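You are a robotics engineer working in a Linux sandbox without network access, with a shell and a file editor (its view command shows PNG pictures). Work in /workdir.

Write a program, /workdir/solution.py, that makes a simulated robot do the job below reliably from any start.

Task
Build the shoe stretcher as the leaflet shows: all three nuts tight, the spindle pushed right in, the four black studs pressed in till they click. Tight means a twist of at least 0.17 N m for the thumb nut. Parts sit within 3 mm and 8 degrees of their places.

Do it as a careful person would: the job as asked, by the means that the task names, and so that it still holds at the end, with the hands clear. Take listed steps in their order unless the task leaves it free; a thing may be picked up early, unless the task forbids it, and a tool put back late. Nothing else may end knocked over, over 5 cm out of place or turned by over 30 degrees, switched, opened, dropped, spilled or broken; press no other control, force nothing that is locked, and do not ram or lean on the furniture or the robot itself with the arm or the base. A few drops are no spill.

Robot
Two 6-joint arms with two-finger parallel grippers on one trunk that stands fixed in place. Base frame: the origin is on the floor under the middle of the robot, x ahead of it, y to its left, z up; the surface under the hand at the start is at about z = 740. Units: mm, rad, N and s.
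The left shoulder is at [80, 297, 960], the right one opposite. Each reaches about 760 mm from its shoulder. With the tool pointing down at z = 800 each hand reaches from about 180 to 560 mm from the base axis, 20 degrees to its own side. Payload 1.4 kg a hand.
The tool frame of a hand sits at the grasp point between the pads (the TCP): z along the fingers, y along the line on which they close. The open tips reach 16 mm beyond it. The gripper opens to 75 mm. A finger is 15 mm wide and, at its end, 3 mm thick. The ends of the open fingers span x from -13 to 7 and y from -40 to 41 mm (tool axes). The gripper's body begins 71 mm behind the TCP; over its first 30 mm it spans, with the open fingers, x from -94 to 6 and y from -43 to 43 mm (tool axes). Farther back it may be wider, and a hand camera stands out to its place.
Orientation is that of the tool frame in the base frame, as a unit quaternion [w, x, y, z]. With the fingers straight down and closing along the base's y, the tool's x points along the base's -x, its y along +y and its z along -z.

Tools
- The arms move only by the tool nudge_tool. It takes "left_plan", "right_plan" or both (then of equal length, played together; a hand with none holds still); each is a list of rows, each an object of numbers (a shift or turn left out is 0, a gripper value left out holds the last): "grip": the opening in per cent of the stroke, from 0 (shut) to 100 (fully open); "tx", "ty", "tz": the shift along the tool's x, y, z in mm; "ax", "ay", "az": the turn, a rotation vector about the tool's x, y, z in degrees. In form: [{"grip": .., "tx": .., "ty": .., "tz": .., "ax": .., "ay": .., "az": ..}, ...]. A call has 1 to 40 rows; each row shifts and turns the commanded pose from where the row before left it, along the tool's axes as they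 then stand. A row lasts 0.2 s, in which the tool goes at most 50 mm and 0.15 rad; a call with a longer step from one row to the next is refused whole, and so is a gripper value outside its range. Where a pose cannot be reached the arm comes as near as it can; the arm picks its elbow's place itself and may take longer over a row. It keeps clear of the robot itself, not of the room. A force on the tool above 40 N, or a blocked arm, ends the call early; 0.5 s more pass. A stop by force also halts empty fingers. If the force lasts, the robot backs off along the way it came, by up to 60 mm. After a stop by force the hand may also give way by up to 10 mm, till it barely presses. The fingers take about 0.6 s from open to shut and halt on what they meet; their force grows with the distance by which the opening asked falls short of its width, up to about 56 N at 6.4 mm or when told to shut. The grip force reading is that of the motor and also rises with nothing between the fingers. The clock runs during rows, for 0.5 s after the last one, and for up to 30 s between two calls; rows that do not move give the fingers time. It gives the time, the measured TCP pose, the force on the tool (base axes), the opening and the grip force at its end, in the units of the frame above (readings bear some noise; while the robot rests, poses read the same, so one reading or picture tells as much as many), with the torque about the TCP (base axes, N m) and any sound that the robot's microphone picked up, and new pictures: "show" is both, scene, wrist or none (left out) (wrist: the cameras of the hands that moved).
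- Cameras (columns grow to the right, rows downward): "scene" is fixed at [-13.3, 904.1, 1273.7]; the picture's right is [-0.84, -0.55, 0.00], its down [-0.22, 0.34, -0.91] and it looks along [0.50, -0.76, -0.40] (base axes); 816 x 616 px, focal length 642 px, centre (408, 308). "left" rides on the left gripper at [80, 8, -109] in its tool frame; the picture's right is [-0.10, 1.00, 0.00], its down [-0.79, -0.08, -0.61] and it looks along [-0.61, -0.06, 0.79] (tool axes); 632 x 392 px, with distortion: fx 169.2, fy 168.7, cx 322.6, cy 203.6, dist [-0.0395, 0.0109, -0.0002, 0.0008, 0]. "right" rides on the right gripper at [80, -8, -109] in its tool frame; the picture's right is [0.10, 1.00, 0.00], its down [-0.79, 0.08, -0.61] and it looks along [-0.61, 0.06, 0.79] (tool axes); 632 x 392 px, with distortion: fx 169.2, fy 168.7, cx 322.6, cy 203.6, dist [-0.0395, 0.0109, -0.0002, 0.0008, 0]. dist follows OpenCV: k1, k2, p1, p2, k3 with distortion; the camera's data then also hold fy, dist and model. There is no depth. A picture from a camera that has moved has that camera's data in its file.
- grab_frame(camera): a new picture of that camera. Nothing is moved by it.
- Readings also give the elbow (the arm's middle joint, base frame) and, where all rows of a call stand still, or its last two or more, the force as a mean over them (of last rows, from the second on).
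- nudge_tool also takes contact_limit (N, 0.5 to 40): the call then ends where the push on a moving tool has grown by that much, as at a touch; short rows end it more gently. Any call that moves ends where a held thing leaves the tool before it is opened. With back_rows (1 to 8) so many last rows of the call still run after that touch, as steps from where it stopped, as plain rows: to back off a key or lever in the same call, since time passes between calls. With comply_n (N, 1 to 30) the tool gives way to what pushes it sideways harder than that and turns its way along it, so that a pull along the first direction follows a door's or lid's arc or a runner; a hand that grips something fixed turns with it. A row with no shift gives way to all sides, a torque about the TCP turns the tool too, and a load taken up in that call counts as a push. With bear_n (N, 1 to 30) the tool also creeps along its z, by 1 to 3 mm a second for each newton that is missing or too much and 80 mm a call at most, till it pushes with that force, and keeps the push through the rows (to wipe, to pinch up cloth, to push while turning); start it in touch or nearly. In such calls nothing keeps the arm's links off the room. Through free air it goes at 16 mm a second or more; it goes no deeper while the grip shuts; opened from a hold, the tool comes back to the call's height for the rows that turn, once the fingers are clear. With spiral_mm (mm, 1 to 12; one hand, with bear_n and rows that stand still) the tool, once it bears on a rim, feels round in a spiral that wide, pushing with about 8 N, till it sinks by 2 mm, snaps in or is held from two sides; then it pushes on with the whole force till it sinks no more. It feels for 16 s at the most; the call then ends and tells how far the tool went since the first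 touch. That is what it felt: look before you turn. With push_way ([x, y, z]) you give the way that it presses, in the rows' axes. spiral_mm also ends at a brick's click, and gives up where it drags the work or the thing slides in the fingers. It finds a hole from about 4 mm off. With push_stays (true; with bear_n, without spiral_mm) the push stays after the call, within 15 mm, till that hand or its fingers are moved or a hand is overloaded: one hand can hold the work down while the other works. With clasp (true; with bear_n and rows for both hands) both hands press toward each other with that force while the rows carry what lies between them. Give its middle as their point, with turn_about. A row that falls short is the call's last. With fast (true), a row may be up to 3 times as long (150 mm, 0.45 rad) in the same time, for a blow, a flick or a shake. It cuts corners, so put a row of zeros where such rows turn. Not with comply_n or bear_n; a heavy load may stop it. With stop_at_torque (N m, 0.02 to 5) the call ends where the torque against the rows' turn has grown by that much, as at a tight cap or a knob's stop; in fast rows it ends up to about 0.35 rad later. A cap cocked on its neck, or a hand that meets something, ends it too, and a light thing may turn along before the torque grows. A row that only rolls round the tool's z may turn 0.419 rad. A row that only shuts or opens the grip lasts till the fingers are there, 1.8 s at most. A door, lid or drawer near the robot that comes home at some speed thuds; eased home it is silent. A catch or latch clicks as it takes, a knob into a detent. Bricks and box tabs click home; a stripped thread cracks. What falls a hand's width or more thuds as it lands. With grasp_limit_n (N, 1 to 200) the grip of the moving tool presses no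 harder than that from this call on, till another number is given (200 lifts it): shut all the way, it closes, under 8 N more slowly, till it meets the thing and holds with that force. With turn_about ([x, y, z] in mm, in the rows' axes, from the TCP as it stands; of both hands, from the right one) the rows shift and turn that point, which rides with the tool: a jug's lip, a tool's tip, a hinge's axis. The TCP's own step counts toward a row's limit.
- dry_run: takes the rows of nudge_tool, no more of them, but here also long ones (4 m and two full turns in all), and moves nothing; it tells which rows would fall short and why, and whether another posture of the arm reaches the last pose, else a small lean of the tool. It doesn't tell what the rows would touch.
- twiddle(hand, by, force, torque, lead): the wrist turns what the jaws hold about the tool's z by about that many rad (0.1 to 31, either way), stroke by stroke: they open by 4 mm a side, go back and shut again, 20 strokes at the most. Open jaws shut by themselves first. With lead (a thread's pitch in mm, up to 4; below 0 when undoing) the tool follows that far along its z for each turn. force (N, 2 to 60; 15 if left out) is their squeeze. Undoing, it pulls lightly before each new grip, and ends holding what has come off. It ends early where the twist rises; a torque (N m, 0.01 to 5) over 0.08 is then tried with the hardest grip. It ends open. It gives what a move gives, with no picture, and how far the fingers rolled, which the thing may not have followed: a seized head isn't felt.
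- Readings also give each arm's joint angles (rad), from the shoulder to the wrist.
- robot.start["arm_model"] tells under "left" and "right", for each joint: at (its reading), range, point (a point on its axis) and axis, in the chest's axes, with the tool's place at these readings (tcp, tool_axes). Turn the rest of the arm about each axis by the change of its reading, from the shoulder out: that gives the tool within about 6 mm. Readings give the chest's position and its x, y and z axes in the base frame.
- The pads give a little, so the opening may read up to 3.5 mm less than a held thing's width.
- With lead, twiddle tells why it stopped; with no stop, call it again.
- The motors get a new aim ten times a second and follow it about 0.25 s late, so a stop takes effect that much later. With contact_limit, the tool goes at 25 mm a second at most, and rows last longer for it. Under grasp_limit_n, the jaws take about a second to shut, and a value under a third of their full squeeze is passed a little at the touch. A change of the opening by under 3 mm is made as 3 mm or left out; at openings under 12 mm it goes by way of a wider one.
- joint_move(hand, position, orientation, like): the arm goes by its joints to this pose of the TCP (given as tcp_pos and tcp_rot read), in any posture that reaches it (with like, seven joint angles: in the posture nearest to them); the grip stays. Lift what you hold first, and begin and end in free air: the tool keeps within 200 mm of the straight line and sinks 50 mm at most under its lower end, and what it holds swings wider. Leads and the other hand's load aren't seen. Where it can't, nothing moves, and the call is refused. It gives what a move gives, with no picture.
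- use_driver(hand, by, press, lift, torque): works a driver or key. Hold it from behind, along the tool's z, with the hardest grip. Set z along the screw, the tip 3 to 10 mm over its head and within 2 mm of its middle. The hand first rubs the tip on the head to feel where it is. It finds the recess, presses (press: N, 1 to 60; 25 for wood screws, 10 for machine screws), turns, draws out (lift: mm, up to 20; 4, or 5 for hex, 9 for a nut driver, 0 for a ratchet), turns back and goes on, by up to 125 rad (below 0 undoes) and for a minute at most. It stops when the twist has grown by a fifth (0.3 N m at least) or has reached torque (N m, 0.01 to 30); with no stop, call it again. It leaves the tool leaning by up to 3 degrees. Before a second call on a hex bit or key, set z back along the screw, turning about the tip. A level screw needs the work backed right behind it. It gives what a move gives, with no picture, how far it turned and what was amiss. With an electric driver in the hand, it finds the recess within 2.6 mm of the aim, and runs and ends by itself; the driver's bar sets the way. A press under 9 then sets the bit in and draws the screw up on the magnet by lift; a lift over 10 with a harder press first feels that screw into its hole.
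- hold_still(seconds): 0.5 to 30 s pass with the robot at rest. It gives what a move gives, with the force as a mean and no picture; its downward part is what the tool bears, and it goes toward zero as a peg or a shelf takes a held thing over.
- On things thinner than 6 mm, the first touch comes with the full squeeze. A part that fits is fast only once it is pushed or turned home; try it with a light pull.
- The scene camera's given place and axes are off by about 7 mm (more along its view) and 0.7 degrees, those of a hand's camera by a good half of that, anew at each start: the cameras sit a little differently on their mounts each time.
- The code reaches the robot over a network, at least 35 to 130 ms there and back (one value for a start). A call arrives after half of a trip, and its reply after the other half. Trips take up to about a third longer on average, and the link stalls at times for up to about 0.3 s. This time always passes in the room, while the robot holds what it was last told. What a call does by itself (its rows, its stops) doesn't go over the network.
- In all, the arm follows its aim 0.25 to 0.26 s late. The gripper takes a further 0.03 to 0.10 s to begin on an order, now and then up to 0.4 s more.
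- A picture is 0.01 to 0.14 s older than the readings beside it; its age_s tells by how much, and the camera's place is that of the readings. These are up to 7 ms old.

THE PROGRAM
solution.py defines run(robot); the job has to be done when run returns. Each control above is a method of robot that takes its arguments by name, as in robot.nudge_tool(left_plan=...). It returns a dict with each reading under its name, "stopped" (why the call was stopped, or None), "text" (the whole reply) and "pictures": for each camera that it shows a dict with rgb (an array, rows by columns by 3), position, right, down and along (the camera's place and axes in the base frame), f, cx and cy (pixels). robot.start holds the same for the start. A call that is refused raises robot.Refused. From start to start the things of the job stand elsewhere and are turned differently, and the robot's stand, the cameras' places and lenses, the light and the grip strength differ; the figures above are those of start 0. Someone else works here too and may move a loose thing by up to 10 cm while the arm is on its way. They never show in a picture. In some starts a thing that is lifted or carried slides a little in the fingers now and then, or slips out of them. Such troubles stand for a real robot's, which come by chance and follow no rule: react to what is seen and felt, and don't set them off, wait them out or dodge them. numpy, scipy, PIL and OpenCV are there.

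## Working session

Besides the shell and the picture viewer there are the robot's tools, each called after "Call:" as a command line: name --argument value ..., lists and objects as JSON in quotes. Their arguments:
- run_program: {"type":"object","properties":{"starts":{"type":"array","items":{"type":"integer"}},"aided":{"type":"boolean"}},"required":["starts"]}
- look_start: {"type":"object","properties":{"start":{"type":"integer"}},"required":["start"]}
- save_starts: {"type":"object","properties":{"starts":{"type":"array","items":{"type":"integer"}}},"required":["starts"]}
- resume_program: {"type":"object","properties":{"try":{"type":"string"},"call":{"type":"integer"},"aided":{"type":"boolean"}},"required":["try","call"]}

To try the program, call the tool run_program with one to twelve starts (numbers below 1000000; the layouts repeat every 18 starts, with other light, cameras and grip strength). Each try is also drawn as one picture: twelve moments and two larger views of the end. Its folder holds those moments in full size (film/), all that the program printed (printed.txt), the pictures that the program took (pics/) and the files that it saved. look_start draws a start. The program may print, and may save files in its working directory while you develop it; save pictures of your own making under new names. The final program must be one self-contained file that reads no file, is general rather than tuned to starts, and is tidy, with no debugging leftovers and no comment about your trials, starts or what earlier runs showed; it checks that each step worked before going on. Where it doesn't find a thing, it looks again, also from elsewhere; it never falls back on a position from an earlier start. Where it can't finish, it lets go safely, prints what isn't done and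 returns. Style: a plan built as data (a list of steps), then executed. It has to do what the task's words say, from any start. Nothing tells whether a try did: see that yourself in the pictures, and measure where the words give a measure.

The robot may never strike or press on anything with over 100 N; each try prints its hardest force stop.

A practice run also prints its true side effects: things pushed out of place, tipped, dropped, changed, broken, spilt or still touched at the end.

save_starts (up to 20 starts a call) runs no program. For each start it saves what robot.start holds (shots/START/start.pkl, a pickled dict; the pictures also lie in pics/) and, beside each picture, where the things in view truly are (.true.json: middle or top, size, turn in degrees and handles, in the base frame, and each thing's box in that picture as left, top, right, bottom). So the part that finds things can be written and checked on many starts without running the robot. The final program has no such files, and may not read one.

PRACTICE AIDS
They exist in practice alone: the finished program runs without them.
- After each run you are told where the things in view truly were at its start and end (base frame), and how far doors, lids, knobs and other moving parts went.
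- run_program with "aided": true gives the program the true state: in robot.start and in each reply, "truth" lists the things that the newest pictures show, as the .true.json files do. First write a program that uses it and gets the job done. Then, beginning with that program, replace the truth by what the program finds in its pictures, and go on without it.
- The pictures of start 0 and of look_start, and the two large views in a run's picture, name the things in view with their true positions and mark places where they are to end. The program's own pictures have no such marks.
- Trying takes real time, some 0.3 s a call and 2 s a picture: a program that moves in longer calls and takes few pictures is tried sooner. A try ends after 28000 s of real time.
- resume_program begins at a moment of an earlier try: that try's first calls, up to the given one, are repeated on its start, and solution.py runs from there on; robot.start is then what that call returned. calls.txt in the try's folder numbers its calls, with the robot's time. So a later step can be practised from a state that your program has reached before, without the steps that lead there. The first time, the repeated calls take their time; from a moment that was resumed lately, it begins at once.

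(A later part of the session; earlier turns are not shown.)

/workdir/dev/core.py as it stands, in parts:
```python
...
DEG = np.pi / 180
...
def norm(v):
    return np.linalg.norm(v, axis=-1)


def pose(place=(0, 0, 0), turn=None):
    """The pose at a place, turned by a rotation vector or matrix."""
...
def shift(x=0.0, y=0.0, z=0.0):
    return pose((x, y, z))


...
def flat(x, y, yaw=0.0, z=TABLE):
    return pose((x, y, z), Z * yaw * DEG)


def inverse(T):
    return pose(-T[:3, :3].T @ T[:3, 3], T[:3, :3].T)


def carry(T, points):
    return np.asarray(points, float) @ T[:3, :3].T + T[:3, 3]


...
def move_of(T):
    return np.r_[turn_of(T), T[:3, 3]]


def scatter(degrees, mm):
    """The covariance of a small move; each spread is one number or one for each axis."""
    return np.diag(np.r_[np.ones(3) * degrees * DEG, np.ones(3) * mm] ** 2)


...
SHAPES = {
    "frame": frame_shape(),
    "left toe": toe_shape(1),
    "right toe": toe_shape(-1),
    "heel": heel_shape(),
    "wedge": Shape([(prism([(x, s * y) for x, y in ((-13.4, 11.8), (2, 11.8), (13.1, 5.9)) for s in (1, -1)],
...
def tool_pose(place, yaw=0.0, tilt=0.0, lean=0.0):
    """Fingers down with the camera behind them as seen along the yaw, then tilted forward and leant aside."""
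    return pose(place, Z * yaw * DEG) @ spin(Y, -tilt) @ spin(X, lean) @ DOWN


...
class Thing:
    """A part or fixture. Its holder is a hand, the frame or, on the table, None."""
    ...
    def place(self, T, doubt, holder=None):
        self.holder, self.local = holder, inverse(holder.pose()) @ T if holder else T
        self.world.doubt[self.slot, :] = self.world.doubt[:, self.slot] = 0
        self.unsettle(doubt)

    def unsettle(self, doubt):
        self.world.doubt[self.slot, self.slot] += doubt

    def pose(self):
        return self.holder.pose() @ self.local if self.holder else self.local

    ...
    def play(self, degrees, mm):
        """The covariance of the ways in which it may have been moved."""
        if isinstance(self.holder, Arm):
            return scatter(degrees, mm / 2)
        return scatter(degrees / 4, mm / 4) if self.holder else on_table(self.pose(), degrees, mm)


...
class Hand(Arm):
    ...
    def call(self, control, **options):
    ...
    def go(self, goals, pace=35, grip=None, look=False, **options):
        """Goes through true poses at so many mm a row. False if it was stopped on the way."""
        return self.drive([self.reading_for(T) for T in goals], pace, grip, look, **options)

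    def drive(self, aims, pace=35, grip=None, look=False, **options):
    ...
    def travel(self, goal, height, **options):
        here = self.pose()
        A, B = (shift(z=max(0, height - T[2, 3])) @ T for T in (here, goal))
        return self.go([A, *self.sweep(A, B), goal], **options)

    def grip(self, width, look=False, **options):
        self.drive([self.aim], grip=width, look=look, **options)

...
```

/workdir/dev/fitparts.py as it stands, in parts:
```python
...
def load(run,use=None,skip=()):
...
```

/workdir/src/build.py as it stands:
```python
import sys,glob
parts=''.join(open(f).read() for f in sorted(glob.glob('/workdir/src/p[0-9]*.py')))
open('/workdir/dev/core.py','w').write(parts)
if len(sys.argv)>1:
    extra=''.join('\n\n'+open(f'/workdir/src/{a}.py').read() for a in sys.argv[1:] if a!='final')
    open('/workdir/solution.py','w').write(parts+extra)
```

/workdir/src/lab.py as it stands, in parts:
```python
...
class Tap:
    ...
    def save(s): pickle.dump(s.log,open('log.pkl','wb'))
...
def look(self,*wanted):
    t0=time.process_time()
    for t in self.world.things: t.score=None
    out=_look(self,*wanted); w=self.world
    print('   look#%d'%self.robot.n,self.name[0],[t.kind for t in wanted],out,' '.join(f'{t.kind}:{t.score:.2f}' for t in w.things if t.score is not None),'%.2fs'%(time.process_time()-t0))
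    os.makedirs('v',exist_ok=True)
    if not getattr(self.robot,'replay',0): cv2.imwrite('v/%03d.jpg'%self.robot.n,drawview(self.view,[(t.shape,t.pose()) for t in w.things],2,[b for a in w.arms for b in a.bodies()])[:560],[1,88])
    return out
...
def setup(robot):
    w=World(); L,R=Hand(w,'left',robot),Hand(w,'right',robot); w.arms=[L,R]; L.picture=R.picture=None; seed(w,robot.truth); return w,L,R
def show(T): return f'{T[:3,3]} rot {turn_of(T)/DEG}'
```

View /workdir/start0/pics/000_scene.png

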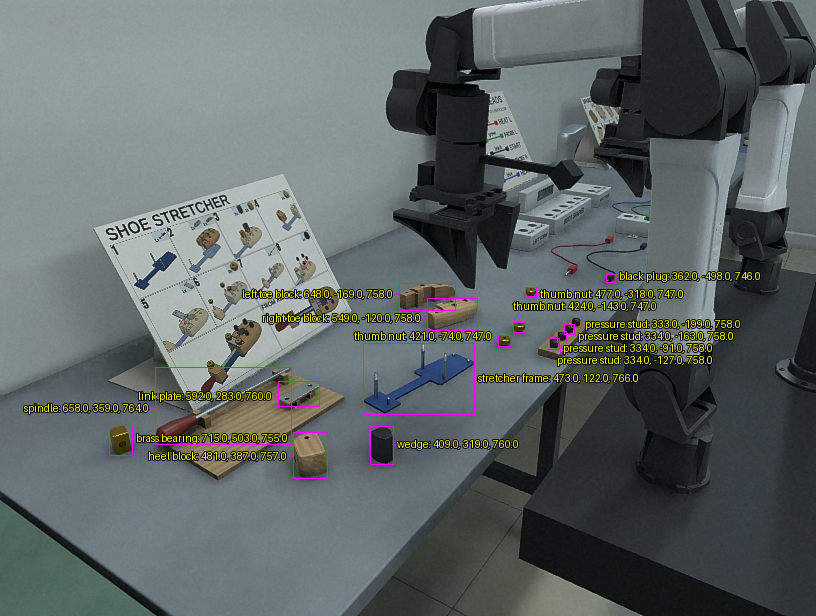

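View /workdir/w/leaf.png

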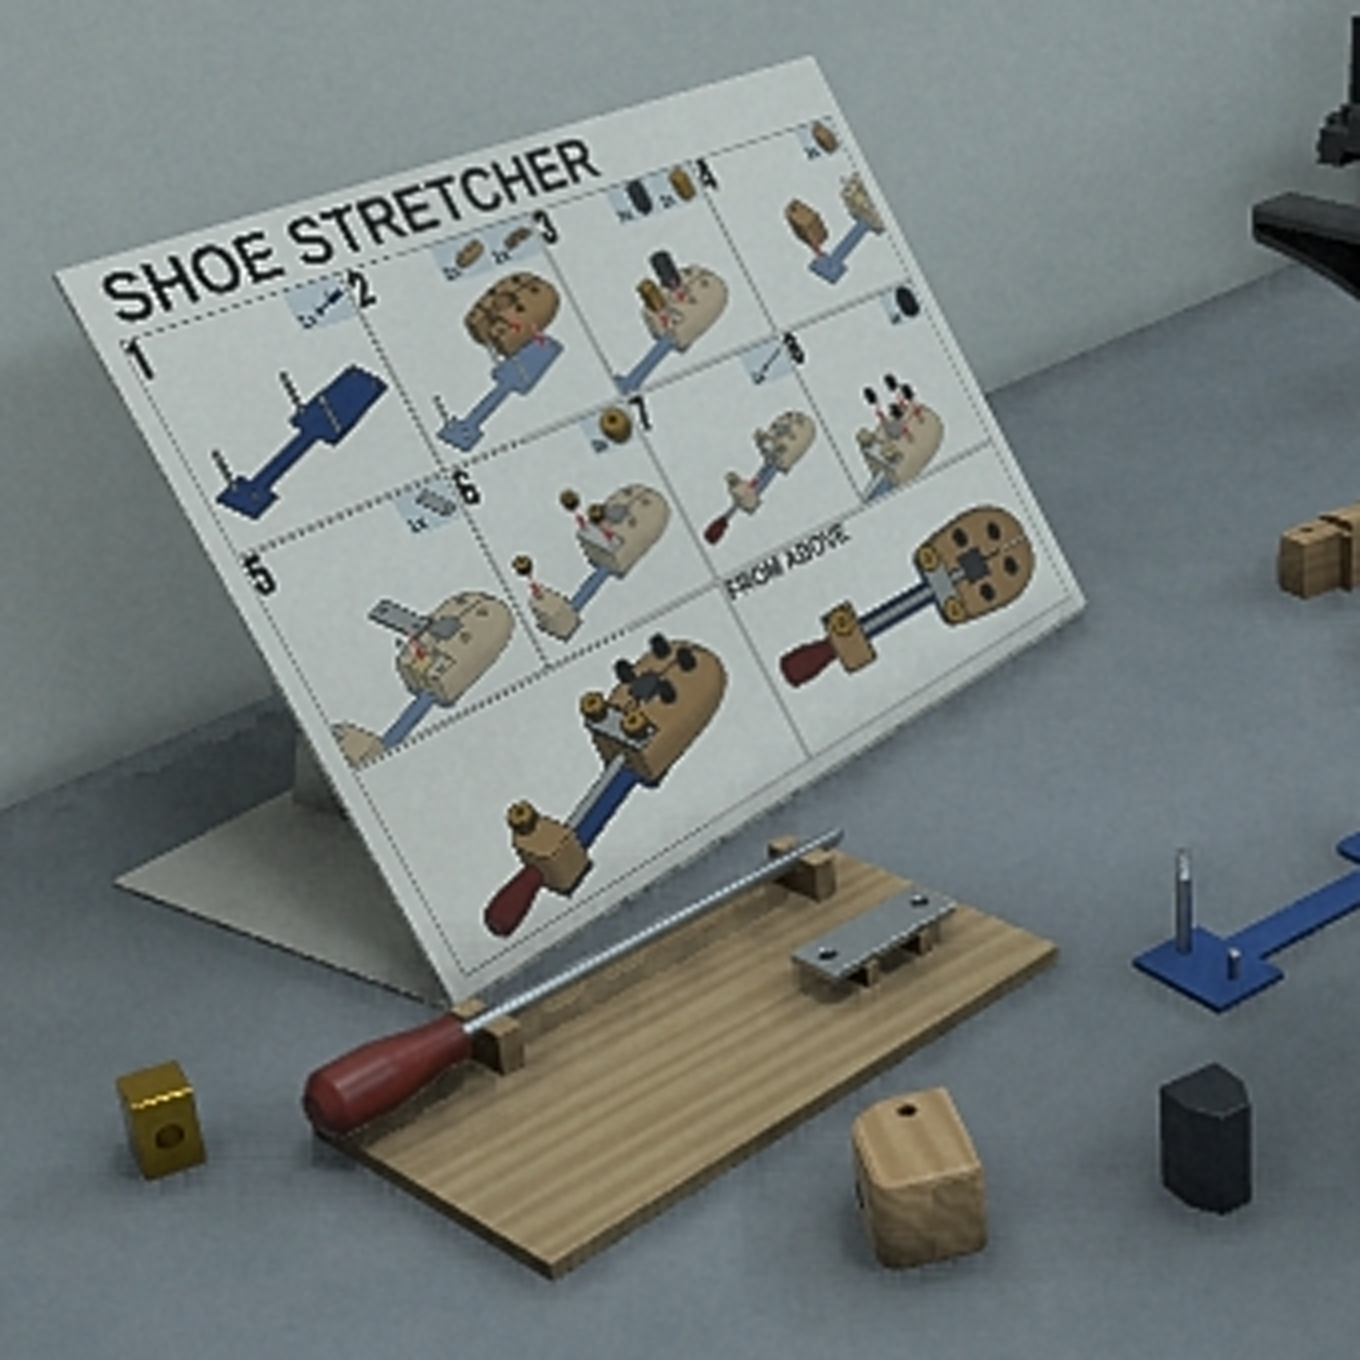

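```bash
cd /workdir; ls runs/008_start2 runs/008_start2/v runs/004_start2/pics | head -80; cat runs/008_start2/printed.txt | cut -c1-260 | head -60; cat dev/view.py
```

```text
runs/004_start2/pics:
000_left.json
000_left.png
000_right.json
000_right.png
000_scene.json
000_scene.png
003_left.json
003_left.png
005_left.json
005_left.png
006_left.json
006_left.png
007_left.json
007_left.png
008_left.json
008_left.png
009_left.json
009_left.png
011_left.json
011_left.png
012_left.json
012_left.png
016_left.json
016_left.png
018_left.json
018_left.png
022_left.json
022_left.png
025_scene.json
025_scene.png
027_scene.json
027_scene.png
029_scene.json
029_scene.png
031_scene.json
031_scene.png
042_left.json
042_left.png
045_left.json
045_left.png
048_left.json
048_left.png
052_scene.json
052_scene.png
054_scene.json
054_scene.png
056_scene.json
056_scene.png
058_scene.json
058_scene.png
070_left.json
070_left.png
072_left.json
072_left.png
076_left.json
076_left.png
080_scene.json
080_scene.png
082_scene.json
082_scene.png
084_scene.json
084_scene.png
086_scene.json
086_scene.png
099_right.json
099_right.png
101_right.json
101_right.png
105_right.json
105_right.png
106_scene.json
106_scene.png

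runs/008_start2:
calls.txt
film
film.png
log.pkl
pics
   look#1 r [] [] frame:0.72 left toe:0.73 right toe:0.84 bearing:0.87 nut:0.92 rack:0.98 0.34s
   look#2 r [] [] frame:0.78 left toe:0.85 right toe:0.84 bearing:0.83 link:0.66 nut:0.85 0.23s
   look#3 r [] [] left toe:0.80 right toe:0.88 nut:0.63 nut:0.94 0.12s
   look#4 r [] [] left toe:0.82 right toe:0.79 stud:0.98 nut:0.90 nut:0.59 rack:0.94 0.17s
   look#5 r ['right toe'] [True] frame:0.88 left toe:0.83 right toe:0.89 nut:0.76 nut:0.54 nut:0.96 rack:0.91 0.21s
#7 at grasp F[-0.5  0.   1.2] M[ 0.01  0.05 -0.01] w42.0 aim-read[-1.39 -0.04 -0.93] off(rot,pos) [ 0.21 -0.17 -0.04 -0.16 -1.34 -0.92]
#8 gripped F[ 1.4  0.6 -0.1] M[0.06 0.02 0.01] w24.4 aim-read[-1.19 -0.24 -0.93]
   look#9 r ['right toe'] [True] frame:0.91 left toe:0.83 right toe:0.87 nut:0.83 nut:0.58 nut:0.96 rack:0.91 0.29s
#9 lifted F[-0.4 -0.8 -1.9] M[ 0.   -0.07  0.05] w24.4 aim-read[ 1.81 -0.33  3.32]
  in hand [ 0.51 -0.46  0.32  2.06  0.93  0.13]
   #10 nudge_tool right hand out of reach, approached as far as the arm can: row 11 (row 11: the arm would meet the other arm; short by 10.0 mm and 0.052 rad)
   look#10 r ['frame', 'right toe'] [True, True] frame:0.76 left toe:0.85 right toe:0.85 bearing:0.86 nut:0.67 nut:0.83 0.20s
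   #11 nudge_tool right hand out of reach, approached as far as the arm can: row 1 (row 1: the arm would meet the other arm; short by 4.0 mm and 0.017 rad)
   look#11 r ['frame', 'right toe'] [True, True] frame:0.77 left toe:0.85 right toe:0.85 bearing:0.85 nut:0.64 nut:0.80 0.19s
#11 hover F[ 1.6  0.2 -0.5] M[ 0.03 -0.04  0.  ] w24.4 aim-read[0. 0. 0.] off(rot,pos) [ 0.07 -0.25 11.31 -7.44 56.11 14.43]
   #12 nudge_tool right hand out of reach, approached as far as the arm can: row 1 (row 1: the arm would meet the other arm; short by 4.0 mm and 0.017 rad)
   look#12 r ['frame', 'right toe'] [True, True] frame:0.77 left toe:0.85 right toe:0.86 bearing:0.85 nut:0.63 nut:0.83 0.18s
#12 hover F[ 1.1  0.8 -0.5] M[ 0.05 -0.01  0.04] w24.4 aim-read[0. 0. 0.] off(rot,pos) [ 0.1  -0.24 11.35 -7.43 56.14 14.4 ]
   #13 nudge_tool right hand out of reach, approached as far as the arm can: row 3 (row 3: the arm would meet the robot's body; short by 0.0 mm and 0.0 rad) | the right tool went since the first touch: [-0.3, -0.3, 0.0]
   look#13 r ['frame', 'right toe'] [True, True] frame:0.79 left toe:0.83 right toe:0.85 bearing:0.82 nut:0.62 nut:0.89 0.19s
#13 spiral F[1.4 0.9 8.9] M[-0.06  0.08  0.06] w24.4 aim-read[0. 0. 0.] off(rot,pos) [ 0.49  0.49 11.03 -8.31 55.92 46.1 ]
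   look#14 r ['frame', 'right toe'] [True, True] frame:0.77 left toe:0.86 right toe:0.85 bearing:0.85 nut:0.61 nut:0.90 0.19s
#14 press F[ 1.   0.2 10.6] M[-0.06  0.04 -0.02] w24.4 aim-read[0. 0. 0.] off(rot,pos) [ 0.5   0.48 11.25 -8.35 56.07 46.2 ]
   #16 nudge_tool right hand out of reach, approached as far as the arm can: row 5 (row 5: the arm would meet the other arm; short by 10.0 mm and 0.0 rad)
   look#16 r ['frame', 'right toe'] [True, False] frame:0.68 left toe:0.79 right toe:0.05 bearing:0.85 nut:0.63 nut:0.83 0.72s
#16 released F[-0.5  0.8 -1.2] M[0.03 0.02 0.02] w34.2 aim-read[0. 0. 0.] off(rot,pos) [ 0.5   0.48 11.25 -8.35 56.07 46.2 ]
   #17 nudge_tool right hand out of reach, approached as far as the arm can: row 1 (row 1: the arm would meet the other arm; short by 17.0 mm and 0.0 rad)
   look#17 r ['left toe'] [True] frame:0.69 left toe:0.85 right toe:0.04 bearing:0.86 nut:0.59 nut:0.86 0.30s
#19 at grasp F[0.  0.8 1. ] M[-0.04  0.01  0.  ] w42.3 aim-read[-1.43  0.08 -6.46] off(rot,pos) [ 0.7  -0.36 -0.06 -0.07 -1.38 -6.48]
#20 gripped F[-0.3  0.7  0.3] M[-0.05 -0.06  0.02] w23.5 aim-read[-1.73  0.28 -6.56]
   look#21 r ['left toe'] [True] frame:0.56 left toe:0.88 right toe:0.11 stud:0.98 nut:0.78 nut:0.88 rack:0.96 0.33s
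#21 lifted F[-0.6  0.1 -2. ] M[ 0.    0.01 -0.01] w23.5 aim-read[1.81 0.28 1.4 ]
  in hand [-1.48 -0.29 -1.85  2.06 -2.35 -6.23]
   look#22 r ['frame', 'left toe'] [True, True] frame:0.61 left toe:0.88 right toe:0.10 bearing:0.87 nut:0.57 nut:0.85 0.45s
   look#23 r ['frame', 'left toe'] [True, True] frame:0.62 left toe:0.90 right toe:0.12 bearing:0.85 nut:0.56 nut:0.87 0.42s
#23 hover F[ 1.2  0.5 -0.3] M[-0.01 -0.03 -0.03] w23.5 aim-read[-2.78 -0.91 -4.12] off(rot,pos) [-0.16  0.97 -0.05 -3.15 -0.05  3.48]
   look#24 r ['frame', 'left toe'] [True, True] frame:0.62 left toe:0.90 right toe:0.13 bearing:0.86 nut:0.55 nut:0.90 0.45s
#24 hover F[ 0.5 -0.5 -0.5] M[ 0.04 -0.03  0.  ] w23.5 aim-read[-1.33 -1.89 -4.51] off(rot,pos) [-0.12  0.89  0.04 -3.04 -0.25  3.79]
   #25 nudge_tool right hand out of reach, approached as far as the arm can: row 3 (row 3: the arm would meet the robot's body; short by 0.0 mm and 0.0 rad) | the right tool went since the first touch: [-0.2, -0.3, 0.0]
   look#25 r ['frame', 'left toe'] [True, True] frame:0.65 left toe:0.91 right toe:0.13 bearing:0.87 nut:0.55 nut:0.91 0.46s
#25 spiral F[0.4 0.7 8.2] M[-0.04 -0.02  0.03] w23.5 aim-read[0. 0. 0.] off(rot,pos) [ 0.5   1.33 -0.52 -2.88  0.12 45.68]
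   look#26 r ['frame', 'left toe'] [True, True] frame:0.65 left toe:0.92 right toe:0.12 bearing:0.88 nut:0.60 nut:0.89 0.49s
#26 press F[-0.6 -0.6 11.2] M[-0.04 -0.02 -0.02] w23.5 aim-read[0. 0. 0.] off(rot,pos) [ 0.44  1.27 -0.35 -2.83  0.13 45.84]
   look#28 r ['frame', 'left toe'] [True, False] frame:0.70 left toe:0.12 right toe:0.06 bearing:0.87 nut:0.62 nut:0.89 0.33s
#28 released F[ 0.7  0.  -2. ] M[-0.01 -0.04  0.  ] w33.6 aim-read[ 3.51  1.04 17.7 ] off(rot,pos) [ 0.44  1.27 -0.35 -2.83  0.13 45.84]
import sys; sys.path.insert(0,'/workdir/dev')
from xlib import *
import cv2
def K(p): return np.array([[p['f'],0,p['cx']],[0,p.get('fy',p['f']),p['cy']],[0,0,1]])
def proj(p,P,Rc=None,pos=None):
    Rc=np.array([p['right'],p['down'],p['along']]) if Rc is None else Rc
    pos=p['position'] if pos is None else pos
    c=(np.atleast_2d(P)-pos)@Rc.T
    x,y=c[:,0]/c[:,2],c[:,1]/c[:,2]
    if 'dist' in p:
        k1,k2,p1,p2,_=p['dist']; r2=x*x+y*y; k=1+k1*r2+k2*r2*r2
        x,y=x*k+2*p1*x*y+p2*(r2+2*x*x),y*k+p1*(r2+2*y*y)+2*p2*x*y
    return np.stack([p['f']*x+p['cx'],p.get('fy',p['f'])*y+p['cy']],1)
def lookat(p,tgt,half=45,n=400,Rc=None,pos=None):
    # virtual pinhole looking at tgt, upright
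    pos=p['position'] if pos is None else pos
    z=np.array(tgt,float)-pos; d=np.linalg.norm(z); z/=d
    x=np.cross(z,[0,0,1.]); x/=np.linalg.norm(x); y=np.cross(z,x)
    g=np.linspace(-half,half,n); u,v=np.meshgrid(g,g)
    P=np.array(tgt)+u[...,None]*x+v[...,None]*y
    m=proj(p,P.reshape(-1,3),Rc,pos).reshape(n,n,2).astype(np.float32)
    return cv2.remap(np.ascontiguousarray(p['rgb'][...,::-1]),m[...,0],m[...,1],cv2.INTER_CUBIC)
def sheet(ims,cols,name):
    h=max(i.shape[0] for i in ims); w=max(i.shape[1] for i in ims)
    ims=[np.pad(i,((0,h-i.shape[0]),(0,w-i.shape[1]),(0,0))) for i in ims]
    while len(ims)%cols: ims.append(np.zeros_like(ims[0]))
    cv2.imwrite(name,np.vstack([np.hstack(ims[i:i+cols]) for i in range(0,len(ims),cols)]))
def label(im,t):
    cv2.putText(im,str(t),(4,18),0,0.6,(0,0,255),2); return im
```

```bash
cd /workdir; python -c "
import pickle
L=pickle.load(open('runs/008_start2/log.pkl','rb'))
for i in (24,25,26): print(i,L[i][0],L[i][1]); print(L[i][2]['text']); print(L[i][2]['stopped'])
print(L[25][2]['truth'][0])
"; tail -12 runs/008_start2/calls.txt | cut -c1-200; grep -n "def ok" -A8 dev/xlib.py
```

```text
24 nudge_tool {'right_plan': [{'ax': 0.07312684926561037, 'ay': 0.0542963857637138, 'az': 0.16348860914027727, 'tx': -0.1725312392721321, 'ty': -0.7008346937096803, 'tz': 0.31607799227754185}], 'show': 'wrist'}
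t: 65.5
left_tcp_pos: [271.2, 35.5, 960.1]
left_tcp_rot: [0.003, 0.001, 1.0, -0.001]
left_force: [0.5, -0.2, 0.2]
left_ft_torque: [0.0, 0.0, -0.01]
left_gripper_width: 75.1
left_gripper_force: 0.0
left_joint angles: [0.805, 0.365, 0.0, 1.47, 1.302, 1.574, 0.803]
left_elbow: [139.0, 217.9, 1207.1]
right_tcp_pos: [309.0, -112.5, 835.2]
right_tcp_rot: [0.018, -0.297, 0.955, -0.007]
right_force: [0.5, -0.5, -0.5]
right_ft_torque: [0.04, -0.03, 0.0]
right_gripper_width: 23.5
right_gripper_force: 53.4
right_joint angles: [0.653, 0.426, 0.0, 1.899, 0.789, 1.595, 0.047]
right_elbow: [162.0, -222.0, 1200.0]
right joints allow a turn about the tool's z of: [2.094, 0.0]
chest position: [-0.2, 0.0, 960.0]
chest axes: [[1.0, 0.0, 0.0], [0.0, 1.0, 0.0], [0.0, 0.0, 1.0]]
None
25 nudge_tool {'right_plan': [{'tz': 0.0}, {'tz': 0.0}, {'tz': 0.0}], 'bear_n': 10, 'push_way': [0.018186748368707647, 0.025966217344972675, 0.9994973725531081], 'show': 'wrist', 'spiral_mm': 4}
t: 83.8
left_tcp_pos: [271.2, 35.5, 960.1]
left_tcp_rot: [0.003, 0.001, 1.0, -0.001]
left_force: [0.6, 0.2, 0.4]
left_mean force: [0.1, 0.02, -0.01]
left_ft_torque: [0.06, 0.0, -0.01]
left_gripper_width: 75.1
left_gripper_force: 0.0
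left_joint angles: [0.805, 0.365, 0.0, 1.47, 1.302, 1.574, 0.803]
left_elbow: [139.0, 217.9, 1207.1]
right_tcp_pos: [309.4, -113.6, 826.1]
right_tcp_rot: [0.023, -0.291, 0.956, -0.011]
right_force: [0.4, 0.7, 8.2]
right_mean force: [-0.44, -0.02, 8.24]
right_ft_torque: [-0.04, -0.02, 0.03]
right_gripper_width: 23.5
right_gripper_force: 53.8
right_joint angles: [0.653, 0.436, 0.0, 1.922, 0.749, 1.607, 0.061]
right_elbow: [164.8, -219.9, 1198.9]
right hand out of reach, approached as far as the arm can: row 3 (row 3: the arm would meet the robot's body; short by 0.0 mm and 0.0 rad)
right joints allow a turn about the tool's z of: [2.094, 0.0]
the right tool went since the first touch: [-0.2, -0.3, 0.0]
chest position: [-0.3, 0.0, 960.0]
chest axes: [[1.0, 0.0, 0.0001], [0.0, 1.0, 0.0], [-0.0001, 0.0, 1.0]]
None
26 nudge_tool {'right_plan': [{'tz': 0.0}, {'tz': 0.0}, {'tz': 0.0}, {'tz': 0.0}, {'tz': 0.0}, {'tz': 0.0}, {'tz': 0.0}, {'tz': 0.0}, {'tz': 0.0}, {'tz': 0.0}], 'bear_n': 10, 'push_way': [0.024669005592913355, 0.036964571230252714, 0.9990120422881901], 'show': 'wrist'}
t: 86.8
left_tcp_pos: [271.2, 35.5, 960.1]
left_tcp_rot: [0.003, 0.001, 1.0, -0.001]
left_force: [0.4, 0.6, 1.0]
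left_mean force: [0.04, -0.1, 0.16]
left_ft_torque: [0.02, -0.01, 0.0]
left_gripper_width: 75.1
left_gripper_force: 0.0
left_joint angles: [0.805, 0.365, 0.0, 1.47, 1.302, 1.574, 0.803]
left_elbow: [139.0, 217.9, 1207.1]
right_tcp_pos: [309.3, -113.5, 826.0]
right_tcp_rot: [0.022, -0.294, 0.955, -0.011]
right_force: [-0.6, -0.6, 11.2]
right_mean force: [-0.49, 0.24, 10.11]
right_ft_torque: [-0.04, -0.02, -0.02]
right_gripper_width: 23.5
right_gripper_force: 53.7
right_joint angles: [0.654, 0.436, 0.0, 1.922, 0.749, 1.606, 0.054]
right_elbow: [164.8, -219.9, 1198.9]
right joints allow a turn about the tool's z of: [2.094, 0.0]
chest position: [-0.3, 0.0, 960.0]
chest axes: [[1.0, 0.0, 0.0001], [0.0, 1.0, 0.0], [-0.0001, 0.0, 1.0]]
None
{'name': 'stretcher frame', 'centre': [318.0, -83.0, 766.0], 'size': [216.0, 61.0, 51.0], 'yaw': -145.0, 'tilt': 0, 'foot_top_z': [740.0, 791.0]}
17 52.1 s nudge_tool
18 55.8 s nudge_tool
19 57.0 s nudge_tool
20 58.0 s nudge_tool
21 59.4 s nudge_tool
22 62.9 s nudge_tool
23 64.3 s nudge_tool
24 65.5 s nudge_tool
25 83.8 s nudge_tool
26 86.8 s nudge_tool
27 88.3 s nudge_tool
28 89.5 s nudge_tool
36:def ok(h,p,R,m=0.03):
37-    q=ik(h,np.array(p,float),R); return q is not None and (q>LO+m).all() and (q<HI-m).all() and q[2]>0.45
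38-class X:
39-    def __init__(s,robot):
40-        s.r=robot; s.last=robot.start; s.log=[]; s.truth={}
41-        s.cmd={h:s.pose(h) for h in SIDE}
42-        s.note(robot.start,'start')
43-    def pose(s,h): return np.array(s.last[h+'_tcp_pos']),q2R(s.last[h+'_tcp_rot'])
44-    def note(s,r,tag):
```

```bash
cd /workdir; mkdir -p w/ck; cat >> src/lab.py <<'EOF'
import io
class _P(pickle.Pickler):
    def persistent_id(s,o):
        if isinstance(o,Tap): return ('robot',)
        if isinstance(o,Shape):
            for k,v in SHAPES.items():
                if v is o: return ('shape',k)
        if isinstance(o,View): return ('none',)
        if isinstance(o,type) and globals().get(o.__name__) is o and o.__module__==Thing.__module__: return ('cls',o.__name__)
class _U(pickle.Unpickler):
    def persistent_load(s,p): return {'robot':lambda:s.robot,'shape':lambda:SHAPES[p[1]],'none':lambda:None,'cls':lambda:globals()[p[1]]}[p[0]]()
def _key(r): return '/workdir/w/ck/%.1f_%.1f_%.1f.pkl'%(r['t'],sum(r['left_tcp_pos']),sum(r['right_tcp_pos']))
def checkpoint(tap,tag,obj):
    r=[x[2] for x in tap.log if 'left_tcp_pos' in x[2]][-1]
    with open(_key(r),'wb') as f: _P(f).dump((tap.n,tag,obj))
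    print('=== checkpoint',tag,'call',tap.n)
def restore(tap):
    if tap.start['t']==0 or not os.path.exists(_key(tap.start)): return None,None
    u=_U(open(_key(tap.start),'rb')); u.robot=tap; tap.n,tag,obj=u.load(); return tag,obj
EOF
cat > src/lab2.py <<'EOF'
SEAT={'left toe':shift(80,22,4),'right toe':shift(80,-22,4),'bearing':shift(27,0,4),'wedge':shift(71.5,0,4),'heel':shift(-92.1,0,4),'link':shift(27,0,35)}
def get(w,kind,i=0): return [t for t in w.things if t.kind==kind][i]
def off(t,goal): return move_of(inverse(goal)@t.pose())/np.repeat([DEG,1],3)
def state(h,tag,t=None,goal=None):
    s=f'#{h.robot.n} {tag} F{h.force} M{h.torque} w{h.opening} a-r{(h.aim[:3,3]-h.reading[:3,3]).round(1)}'
    if t is not None: s+=f' off {off(t,goal)}'
    print(s)
def sync(h):
    h.call('joint_move',hand=h.name,position=h.reading[:3,3].tolist(),orientation=np.roll(Rotation.from_matrix(h.reading[:3,:3]).as_quat(),1).tolist()); h.aim=h.reading
def pick(h,t,G,opening,lift=40,height=860):
    h.travel(shift(z=45)@t.pose()@G,height,grip=opening,look=True); h.look(t)
    h.go([shift(z=8)@t.pose()@G],pace=15); settle(h,t.pose()@G,1,1.5); state(h,'at grasp',h,t.pose()@G)
    h.grip(0)
    T=t.pose(); t.place(T,scatter(2,1.5),h); h.load=t
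    h.go([shift(z=lift)@h.pose()],pace=15,look=True); h.look(t); state(h,'lifted'); print('  in hand',move_of(G@t.local)/np.repeat([DEG,1],3))
def settle(h,T,tol=.4,tolz=1.,n=8,point=(0,0,0)):
    h.go([T],pace=3); errs=[]
    for k in range(n):
        e=carry(T,point)-carry(h.pose(),point); errs.append(e.round(1).tolist())
        if norm(e[:2])<tol and abs(e[2])<tolz: break
        h.drive([shift(*(e*[.8,.8,.6]))@h.aim],pace=.5)
    print('   settle',errs)
def aimat(h,t,T): return T@inverse(t.local)
def release(h,t,holder,opening,up=50):
    T=t.pose(); h.load=None; t.place(T,scatter(.7,.7),holder); h.grip(opening)
    if holder: holder.unsettle(holder.play(1,1))
    h.drive([shift(z=up)@h.aim],pace=12,look=True); h.look(*([holder] if holder else []),t); sync(h)
def way(h): return (h.pose()[:3,:3].T@-Z).tolist()
def press(h,n,rows=3,look=True,**k):
    h.call('nudge_tool',**{h.name+'_plan':[{'tz':0.}]*rows},bear_n=n,push_way=way(h),show='wrist' if look else 'none',**k); h.aim=h.reading
def rel(h,x=0,y=0,z=0,pace=2,**k): return h.drive([shift(x,y,z)@h.aim],pace=pace,**k)
def wiggle(h,r,turns=3,down=0,**k):
    s=np.linspace(0,1,8*turns+1)[1:]
    return h.drive([shift(r*u*np.cos(u*turns*2*np.pi),r*u*np.sin(u*turns*2*np.pi),-down*u)@h.aim for u in s]+[shift(z=-down)@h.aim],pace=30,**k)
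def stages(robot,*steps):
    tap=Tap(robot); tag,w=restore(tap)
    try:
        if w is None: w,L,R=setup(tap)
        names=[s.__name__ for s in steps]
        for s in steps[names.index(tag)+1 if tag else 0:]:
            s(w,*w.arms); checkpoint(tap,s.__name__,w)
    finally: tap.save()
EOF
cat > src/exp.py <<'EOF'
def s_frame(w,L,R):
    L.travel(tool_pose((150,560,960),70),900)
    for p,y in (((380,-280,900),0),((350,-100,880),30)): R.travel(tool_pose(p,y),880,look=True); R.look()
    f=get(w,'frame'); G=tool_pose((-3,0,16.8),180)
    pick(R,f,G,40,lift=25)
    R.travel(aimat(R,f,flat(320,-5,-90,746)),800,pace=15); R.go([aimat(R,f,flat(320,-5,-90,738))],pace=2); state(R,'down')
    T=f.pose(); release(R,f,None,36,60); print(show(f.pose()))
def toe(w,R,kind,side):
    f,t=get(w,'frame'),get(w,kind); S=SEAT[kind]
    pick(R,t,tool_pose((-52,.5*side,29),180),40)
    R.travel(aimat(R,t,f.pose()@shift(z=58)@S),860,look=True,pace=20); R.look(f,t)
    for k in range(3):
        settle(R,aimat(R,t,f.pose()@shift(z=49.5)@S)); R.look(f,t); state(R,'hover',t,f.pose()@S)
        if norm(off(t,f.pose()@S)[3:5])<.5: break
    for k in range(4):
        rel(R,z=-2,pace=.7); state(R,'down',t,f.pose()@S)
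    R.look(f,t); state(R,'down',t,f.pose()@S)
    if off(t,f.pose()@S)[5]>45:
        wiggle(R,3,look=True); R.look(f,t); state(R,'wiggled',t,f.pose()@S)
    if off(t,f.pose()@S)[5]<45:
        for k in range(4):
            rel(R,z=-9,pace=2); state(R,'down',t,f.pose()@S)
        R.look(f,t); state(R,'down',t,f.pose()@S)
        for k in range(4):
            rel(R,z=-3,pace=1); state(R,'down',t,f.pose()@S)
        R.look(f,t); state(R,'down',t,f.pose()@S)
    release(R,t,f,33); print('rest',off(t,f.pose()@S))
def s_toeR(w,L,R): toe(w,R,'right toe',-1)
def s_toeL(w,L,R): toe(w,R,'left toe',1)
def run(robot): stages(robot,s_frame,s_toeR,s_toeL)
EOF
cd src; python build.py lab lab2 exp
```

```text
(no output)
```

Call:
run_program --starts '[2]' --aided true

```text
start 2: the program ran to its end; ended at 136 s after 97 calls; force stops 0; side effects: none; picture: runs/011_start2/film.png
truly, at the start (base frame, mm): stretcher frame middle [317.0, -83.0, 766.0], turned -145.0 degrees; left toe block middle [466.0, -279.0, 758.0], turned -94.0 degrees; right toe block middle [398.0, -293.0, 758.0], turned -94.0 degrees; brass bearing middle [231.0, 43.0, 755.0], turned -143.0 degrees; wedge middle [252.0, 250.0, 760.0], turned 16.0 degrees; heel block middle [307.0, 354.0, 757.0], turned -64.0 degrees; link plate middle [412.0, 89.0, 760.0], turned 7.0 degrees; spindle middle [463.0, 175.0, 764.0], turned -83.0 degrees; pressure stud middle [199.0, -232.0, 758.0], turned -66.0 degrees; pressure stud middle [214.0, -265.0, 758.0], turned -66.0 degrees; pressure stud middle [228.0, -298.0, 758.0], turned -66.0 degrees; pressure stud middle [243.0, -330.0, 758.0], turned -66.0 degrees; thumb nut middle [329.0, -205.0, 747.0], turned -92.0 degrees; thumb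 nut middle [337.0, -253.0, 747.0], turned -27.0 degrees; thumb nut middle [332.0, -363.0, 747.0], turned -6.0 degrees; plug block middle [221.0, -281.0, 747.0], turned -66.0 degrees
truly, at the end (base frame, mm): stretcher frame middle [320.0, -5.0, 766.0], turned -90.0 degrees; left toe block middle [340.0, -86.0, 762.0], turned -91.0 degrees; right toe block middle [297.0, -85.0, 762.0], turned -90.0 degrees; brass bearing middle [231.0, 43.0, 755.0], turned -143.0 degrees; wedge middle [252.0, 250.0, 760.0], turned 16.0 degrees; heel block middle [307.0, 354.0, 757.0], turned -64.0 degrees; link plate middle [412.0, 89.0, 760.0], turned 7.0 degrees; spindle middle [463.0, 175.0, 764.0], turned -83.0 degrees; pressure stud middle [199.0, -232.0, 758.0], turned -66.0 degrees; pressure stud middle [214.0, -265.0, 758.0], turned -66.0 degrees; pressure stud middle [228.0, -298.0, 758.0], turned -66.0 degrees; pressure stud middle [243.0, -330.0, 758.0], turned -66.0 degrees; thumb nut middle [329.0, -205.0, 747.0], turned -92.0 degrees; thumb nut middle [337.0, -253.0, 747.0], turned -27.0 degrees; thumb nut middle [332.0, -363.0, 747.0], turned -6.0 degrees; spindle board middle [420.0, 161.0, 753.0], turned -83.0 degrees
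rame', 'left toe'] [True, True] frame:0.78 left toe:0.76 right toe:0.85 bearing:0.96 link:0.63 spindle:0.55 0.24s
#79 hover F[-0.2 -0.7 -0.5] M[0.05 0.02 0.01] w24.4 a-r[ 1.4 -0.6  2.9] off [-0.54 -0.12 -0.36  1.28 -1.39 48.86]
#80 down F[ 0.9  0.3 -0.6] M[0.04 0.01 0.01] w24.4 a-r[ 0.3 -1.3  1.7] off [-0.3   0.12 -0.36  0.46 -0.17 47.8 ]
#81 down F[-1.7 -1.9 -0.3] M[0.03 0.   0.01] w24.4 a-r[ 0.3 -1.6  0.6] off [-0.22  0.19 -0.36  0.12 -0.12 46.81]
#82 down F[-1.   0.2 -0.2] M[ 0.04 -0.01  0.02] w24.4 a-r[-0.2 -2.5 -0.2] off [-0.05  0.35 -0.36 -0.84  0.47 45.43]
#83 down F[-0.1  0.9 -0.1] M[0.04 0.03 0.03] w24.4 a-r[-0.4 -2.4 -1.2] off [-0.05  0.35 -0.36 -0.74  0.68 44.42]
   look#84 r ['frame', 'left toe'] [True, True] frame:0.77 left toe:0.77 right toe:0.83 bearing:0.97 link:0.55 spindle:0.55 0.23s
#84 down F[-0.1  0.9 -0.1] M[0.04 0.03 0.03] w24.4 a-r[-0.4 -2.4 -1.2] off [-0.15  0.37 -0.5  -0.58  0.24 44.48]
#85 down F[-0.4 -0.7 -0.4] M[0.02 0.02 0.  ] w24.4 a-r[ 0.5 -1.4 -0.3] off [-0.21  0.29 -0.59  0.49 -0.57 34.59]
#86 down F[-0.6  0.3 -0.7] M[ 0.02  0.03 -0.01] w24.4 a-r[ 0.3 -2.  -0.4] off [-0.2   0.29 -0.51 -0.06 -0.14 25.63]
#87 down F[-0.7 -1.   0.3] M[ 0.03  0.02 -0.03] w24.4 a-r[ 0.7 -2.3 -0.7] off [-0.19  0.29 -0.51 -0.29 -0.4  16.89]
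#88 down F[ 0.7  0.  -0.5] M[ 0.04  0.04 -0.05] w24.4 a-r[ 0.5 -2.3 -0.6] off [-0.19  0.29 -0.51 -0.23 -0.07  7.75]
   look#89 r ['frame', 'left toe'] [True, True] frame:0.72 left toe:0.80 right toe:0.80 bearing:0.97 0.11s
#89 down F[ 0.7  0.  -0.5] M[ 0.04  0.04 -0.05] w24.4 a-r[ 0.5 -2.3 -0.6] off [-0.28  0.31 -0.52 -0.13 -0.28  8.02]
#90 down F[-1.2 -1.5 -0.6] M[ 0.    0.   -0.02] w24.4 a-r[ 0.7 -2.1  0.1] off [-0.27  0.31 -0.6   0.09 -0.47  4.24]
#91 down F[ 0.9  0.6 -1.2] M[ 0.03  0.04 -0.01] w24.4 a-r[ 0.5 -2.2  0.3] off [-0.35  0.23 -0.53  0.04 -0.16  1.06]
#92 down F[-0.1 -0.3  1. ] M[-0.09  0.03  0.  ] w24.4 a-r[ 0.2 -1.6 -1.2] off [-0.26  0.31 -0.53  0.61  0.21 -0.54]
#93 down F[-0.3 -0.6  1.9] M[-0.13  0.03  0.04] w24.4 a-r[ 0.4 -1.9 -3.9] off [-0.26  0.31 -0.53  0.31  0.02 -0.86]
   look#94 r ['frame', 'left toe'] [True, True] frame:0.68 left toe:0.85 right toe:0.81 bearing:0.98 0.25s
#94 down F[-0.3 -0.6  1.9] M[-0.13  0.03  0.04] w24.4 a-r[ 0.4 -1.9 -3.9] off [-0.36  0.32 -0.5   0.02 -0.2  -0.53]
   look#96 r ['frame', 'left toe'] [True, True] frame:0.79 left toe:0.86 right toe:0.81 bearing:0.98 link:0.53 spindle:0.55 0.25s
rest [ 0.17  0.12 -0.47 -0.06 -0.24 -0.38]
=== checkpoint s_toeL call 97
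```

```bash
cd /workdir; grep -v "look#" runs/011_start2/printed.txt | cut -c1-250 | head -50
```

```text
   settle [[-1.0, 0.2, -2.4], [-0.3, 0.2, 0.2]]
#7 at grasp F[1.8 0.1 2. ] M[ 0.    0.01 -0.02] w40.0 a-r[-1.1  0.4 -1.1] off [-0.13 -0.24 -0.04 -0.07 -0.35  0.23]
#9 lifted F[ 2.8  2.5 -5.3] M[ 0.04 -0.04 -0.01] w17.4 a-r[0.7 2.3 7. ]
  in hand [ 0.02 -0.31 -0.15  0.46 -0.01  0.29]
#11 down F[-0.9 -0.6 -0.2] M[-0.16 -0.01  0.01] w17.4 a-r[ 0.   0.1 -1.9]
[319.82  -5.44 740.39] rot [ -0.34  -0.04 -90.09]
=== checkpoint s_frame call 14
   settle [[-1.1, -2.0, -2.6], [-1.0, 0.0, -1.3]]
#18 at grasp F[-0.5  0.8  1.1] M[ 0.01  0.02 -0.01] w40.3 a-r[-1.9 -1.5 -2.9] off [ 0.3  -0.05 -0.2  -0.05 -0.99 -1.3 ]
#20 lifted F[-0.5 -0.2 -2. ] M[ 0.04 -0.03  0.  ] w24.4 a-r[ 1.5 -0.2  3.1]
  in hand [ 0.49 -0.03  0.74  1.48  1.29 -0.95]
   settle [[-1.1, 0.4, 0.2], [0.2, -0.3, -0.0]]
#24 hover F[ 1.6  2.5 -1. ] M[ 0.05 -0.04  0.04] w24.4 a-r[-0.8  0.   0.1] off [-0.03  0.3   0.1  -0.19  0.16 49.21]
#25 down F[-0.3 -0.3  0.1] M[0.03 0.05 0.04] w24.4 a-r[-0.6 -0.6 -0.6] off [ 0.05  0.37  0.11 -0.84  0.   47.82]
#26 down F[-1.5 -2.4  0.4] M[0.02 0.02 0.01] w24.4 a-r[-0.8 -0.7 -0.4] off [ 0.05  0.38  0.11 -0.95  0.22 45.6 ]
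#27 down F[ 0.6 -1.1  0.1] M[0.01 0.   0.02] w24.4 a-r[-0.8 -0.7 -0.8] off [ 0.05  0.38  0.11 -0.96  0.23 43.99]
#28 down F[0.5 1.2 0. ] M[0.02 0.07 0.01] w24.4 a-r[-0.7 -0.8 -0.7] off [ 0.05  0.38  0.12 -1.06  0.15 41.87]
#29 down F[0.5 1.2 0. ] M[0.02 0.07 0.01] w24.4 a-r[-0.7 -0.8 -0.7] off [ 0.07  0.37  0.26 -1.05  0.31 42.  ]
#30 down F[-0.3  0.1  0. ] M[0.05 0.   0.  ] w24.4 a-r[ 0.2 -0.3 -0.1] off [ 0.07  0.37  0.27 -0.49 -0.46 32.32]
#31 down F[-0.2 -0.7  0.9] M[ 0.03  0.08 -0.02] w24.4 a-r[ 0.4 -1.  -1.3] off [ 0.07  0.37  0.27 -1.13 -0.55 24.46]
#32 down F[-0.1 -0.1 -0.7] M[-0.01  0.01  0.  ] w24.4 a-r[ 0.3 -0.8 -0.5] off [-0.1   0.22  0.27 -0.77 -0.4  14.74]
#33 down F[-1.3 -3.1  0.3] M[-0.01  0.08  0.01] w24.4 a-r[ 0.6 -0.8  0.2] off [ 0.06  0.21  0.28 -0.68 -0.47  5.  ]
#34 down F[-1.3 -3.1  0.3] M[-0.01  0.08  0.01] w24.4 a-r[ 0.6 -0.8  0.2] off [ 0.05  0.2   0.33 -0.68 -0.19  5.34]
#35 down F[-0.6 -0.3 -0.2] M[ 0.03 -0.01 -0.04] w24.4 a-r[ 0.1 -0.7  0.5] off [ 0.05  0.2   0.33 -0.55  0.34  1.98]
#36 down F[0.4 0.8 1.5] M[-0.03  0.02  0.01] w24.4 a-r[ 0.1 -1.   0.6] off [-0.12  0.21  0.33 -0.82  0.29 -1.18]
#37 down F[0.  0.8 1.4] M[-0.11 -0.02  0.03] w24.4 a-r[ 0.2 -1.2 -2.3] off [ 0.05  0.2   0.33 -1.01  0.27 -1.29]
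#38 down F[ 0.6 -0.4  2. ] M[-0.17  0.    0.04] w24.4 a-r[-0.2 -0.8 -5.1] off [ 0.04  0.2   0.25 -0.61  0.59 -1.49]
#39 down F[ 0.6 -0.4  2. ] M[-0.17  0.    0.04] w24.4 a-r[-0.2 -0.8 -5.1] off [ 0.08  0.14  0.37 -0.7   0.04 -1.22]
rest [ 0.25  0.06  0.31 -0.89 -0.13 -1.05]
=== checkpoint s_toeR call 42
   settle [[0.6, -0.3, -2.5], [-0.2, -0.6, -1.8], [-0.3, -0.3, 0.5]]
#47 at grasp F[-1.1 -0.1  0. ] M[0.   0.05 0.01] w40.3 a-r[ 0.1 -1.1 -2.1] off [ 0.25 -0.04  0.17 -0.37 -0.24  0.46]
#49 lifted F[ 0.1  0.  -2.5] M[ 0.01 -0.05  0.04] w24.4 a-r[ 1.5 -0.2  4.7]
  in hand [-0.23 -0.14 -0.29  1.42 -0.73  0.53]
   settle [[-0.5, -2.5, -0.5], [1.3, 0.6, 1.9], [1.2, 0.8, 1.8], [-0.1, -0.7, 0.1], [-0.5, -0.4, 0.1], [-0.5, -0.4, 0.0], [0.9, 0.9, 1.2], [1.0, 1.1, 1.4]]
#60 hover F[ 0.1 -0.7 -0.5] M[ 0.06 -0.01 -0.01] w24.4 a-r[ 2.  -1.   2.2] off [-0.37  0.16 -0.23 -1.43 -0.41 50.61]
   settle [[0.4, -0.6, 1.2], [0.7, -0.2, 1.2], [0.3, -0.9, 0.6], [0.2, -0.6, 0.6], [0.2, -0.6, 0.6], [0.1, 0.7, 1.0], [0.1, 1.0, 0.8], [-0.2, 0.2, -0.4]]
#69 hover F[-1.  -1.8 -1. ] M[ 0.06 -0.04  0.  ] w24.4 a-r[ 1.7 -1.2  3.2] off [-0.51  0.09 -0.33 -0.34 -0.45 49.96]
   settle [[0.5, -0.7, 1.7], [0.6, -0.4, 1.6], [0.4, -0.3, 1.7], [0.4, 0.5, 1.3], [0.3, 1.1, 0.9], [-0.6, -0.4, -1.4], [-0.6, -0.6, -1.1], [-0.6, -0.5, -1.0]]
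#79 hover F[-0.2 -0.7 -0.5] M[0.05 0.02 0.01] w24.4 a-r[ 1.4 -0.6  2.9] off [-0.54 -0.12 -0.36  1.28 -1.39 48.86]
#80 down F[ 0.9  0.3 -0.6] M[0.04 0.01 0.01] w24.4 a-r[ 0.3 -1.3  1.7] off [-0.3   0.12 -0.36  0.46 -0.17 47.8 ]
#81 down F[-1.7 -1.9 -0.3] M[0.03 0.   0.01] w24.4 a-r[ 0.3 -1.6  0.6] off [-0.22  0.19 -0.36  0.12 -0.12 46.81]
#82 down F[-1.   0.2 -0.2] M[ 0.04 -0.01  0.02] w24.4 a-r[-0.2 -2.5 -0.2] off [-0.05  0.35 -0.36 -0.84  0.47 45.43]
#83 down F[-0.1  0.9 -0.1] M[0.04 0.03 0.03] w24.4 a-r[-0.4 -2.4 -1.2] off [-0.05  0.35 -0.36 -0.74  0.68 44.42]
#84 down F[-0.1  0.9 -0.1] M[0.04 0.03 0.03] w24.4 a-r[-0.4 -2.4 -1.2] off [-0.15  0.37 -0.5  -0.58  0.24 44.48]
#85 down F[-0.4 -0.7 -0.4] M[0.02 0.02 0.  ] w24.4 a-r[ 0.5 -1.4 -0.3] off [-0.21  0.29 -0.59  0.49 -0.57 34.59]
#86 down F[-0.6  0.3 -0.7] M[ 0.02  0.03 -0.01] w24.4 a-r[ 0.3 -2.  -0.4] off [-0.2   0.29 -0.51 -0.06 -0.14 25.63]
#87 down F[-0.7 -1.   0.3] M[ 0.03  0.02 -0.03] w24.4 a-r[ 0.7 -2.3 -0.7] off [-0.19  0.29 -0.51 -0.29 -0.4  16.89]
#88 down F[ 0.7  0.  -0.5] M[ 0.04  0.04 -0.05] w24.4 a-r[ 0.5 -2.3 -0.6] off [-0.19  0.29 -0.51 -0.23 -0.07  7.75]
#89 down F[ 0.7  0.  -0.5] M[ 0.04  0.04 -0.05] w24.4 a-r[ 0.5 -2.3 -0.6] off [-0.28  0.31 -0.52 -0.13 -0.28  8.02]
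```

View /workdir/runs/011_start2/v/096.jpg

```text
The path /workdir/runs/011_start2/v/096.jpg does not exist. Please provide a valid path.
```

```bash
cd /workdir; ls -la --time-style=full-iso runs/011_start2 | head -30; ls runs/011_start2/* | head -70 | tr '\n' ' '; ls w/ck
```

```text
total 21368
drwxr-xr-x  5 agent agent     4096 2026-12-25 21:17:42.216984195 +0000 .
drwxr-xr-x 13 agent agent     4096 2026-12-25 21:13:55.336994384 +0000 ..
-rw-r--r--  1 agent agent     2061 1970-01-01 00:00:00.000000000 +0000 calls.txt
drwxr-xr-x  2 agent agent     4096 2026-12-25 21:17:42.204984195 +0000 film
-rw-r--r--  1 agent agent  1265045 1970-01-01 00:00:00.000000000 +0000 film.png
-rw-r--r--  1 agent agent 20529326 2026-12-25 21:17:26.044984921 +0000 log.pkl
drwxr-xr-x  2 agent agent     4096 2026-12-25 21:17:25.020097005 +0000 pics
-rw-r--r--  1 agent agent     8172 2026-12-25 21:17:26.033351482 +0000 printed.txt
-rw-r--r--  1 agent agent    45579 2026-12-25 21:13:55.341198422 +0000 solution.py
drwxr-xr-x  2 agent agent     4096 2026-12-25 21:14:07.884993820 +0000 v
runs/011_start2/calls.txt runs/011_start2/film.png runs/011_start2/log.pkl runs/011_start2/printed.txt runs/011_start2/solution.py  runs/011_start2/film: 00_0s.png 01_14s.png 02_26s.png 03_37s.png 04_52s.png 05_63s.png 06_75s.png 07_87s.png 08_98s.png 09_109s.png 10_123s.png 11_136s.png  runs/011_start2/pics: 000_left.json 000_left.png 000_right.json 000_right.png 000_scene.json 000_scene.png 003_right.json 003_right.png 004_right.json 004_right.png 006_right.json 006_right.png 012_right.json 012_right.png 017_right.json 017_right.png 020_right.json 020_right.png 026_right.json 026_right.png 027_right.json 027_right.png 031_right.json 031_right.png 037_right.json 037_right.png 043_right.json 043_right.png 049_right.json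 049_right.png 051_right.json 051_right.png 054_right.json 054_right.png 061_right.json 061_right.png 063_right.json 063_right.png 075_right.json 075_right.png 086_right.json 086_right.png 097_right.json 097_right.png 103_right.json 103_right.png 109_right.json 109_right.png 115_right.json 135.6_1673.2_1124.7.pkl
31.4_1673.2_1130.2.pkl
69.4_1673.1_1077.8.pkl
```

```bash
cd /workdir; for d in 006_start2 006_start5 007_start2 008_start2 009_start2; do echo $d; ls -l --time-style=full-iso runs/$d/solution.py runs/$d/printed.txt | awk '{print $7,$9}'; tail -1 runs/$d/calls.txt; ls runs/$d/pics/*.png | wc -l; done; ls runs/011_start2/v; nproc
```

```text
006_start2
20:47:50.437064662 runs/006_start2/printed.txt
20:47:07.661477139 runs/006_start2/solution.py
31 35.5 s nudge_tool
3
006_start5
20:47:53.309064533 runs/006_start5/printed.txt
20:47:07.673744681 runs/006_start5/solution.py
31 36.9 s nudge_tool
3
007_start2
20:49:08.125061173 runs/007_start2/printed.txt
20:49:06.035638827 runs/007_start2/solution.py
44 54.0 s nudge_tool
46
008_start2
21:04:25.009019996 runs/008_start2/printed.txt
21:01:16.058073772 runs/008_start2/solution.py
28 89.5 s nudge_tool
23
009_start2
21:05:24.149017340 runs/009_start2/printed.txt
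21:05:20.165343734 runs/009_start2/solution.py
5 0.7 s dry_run
3
2
```

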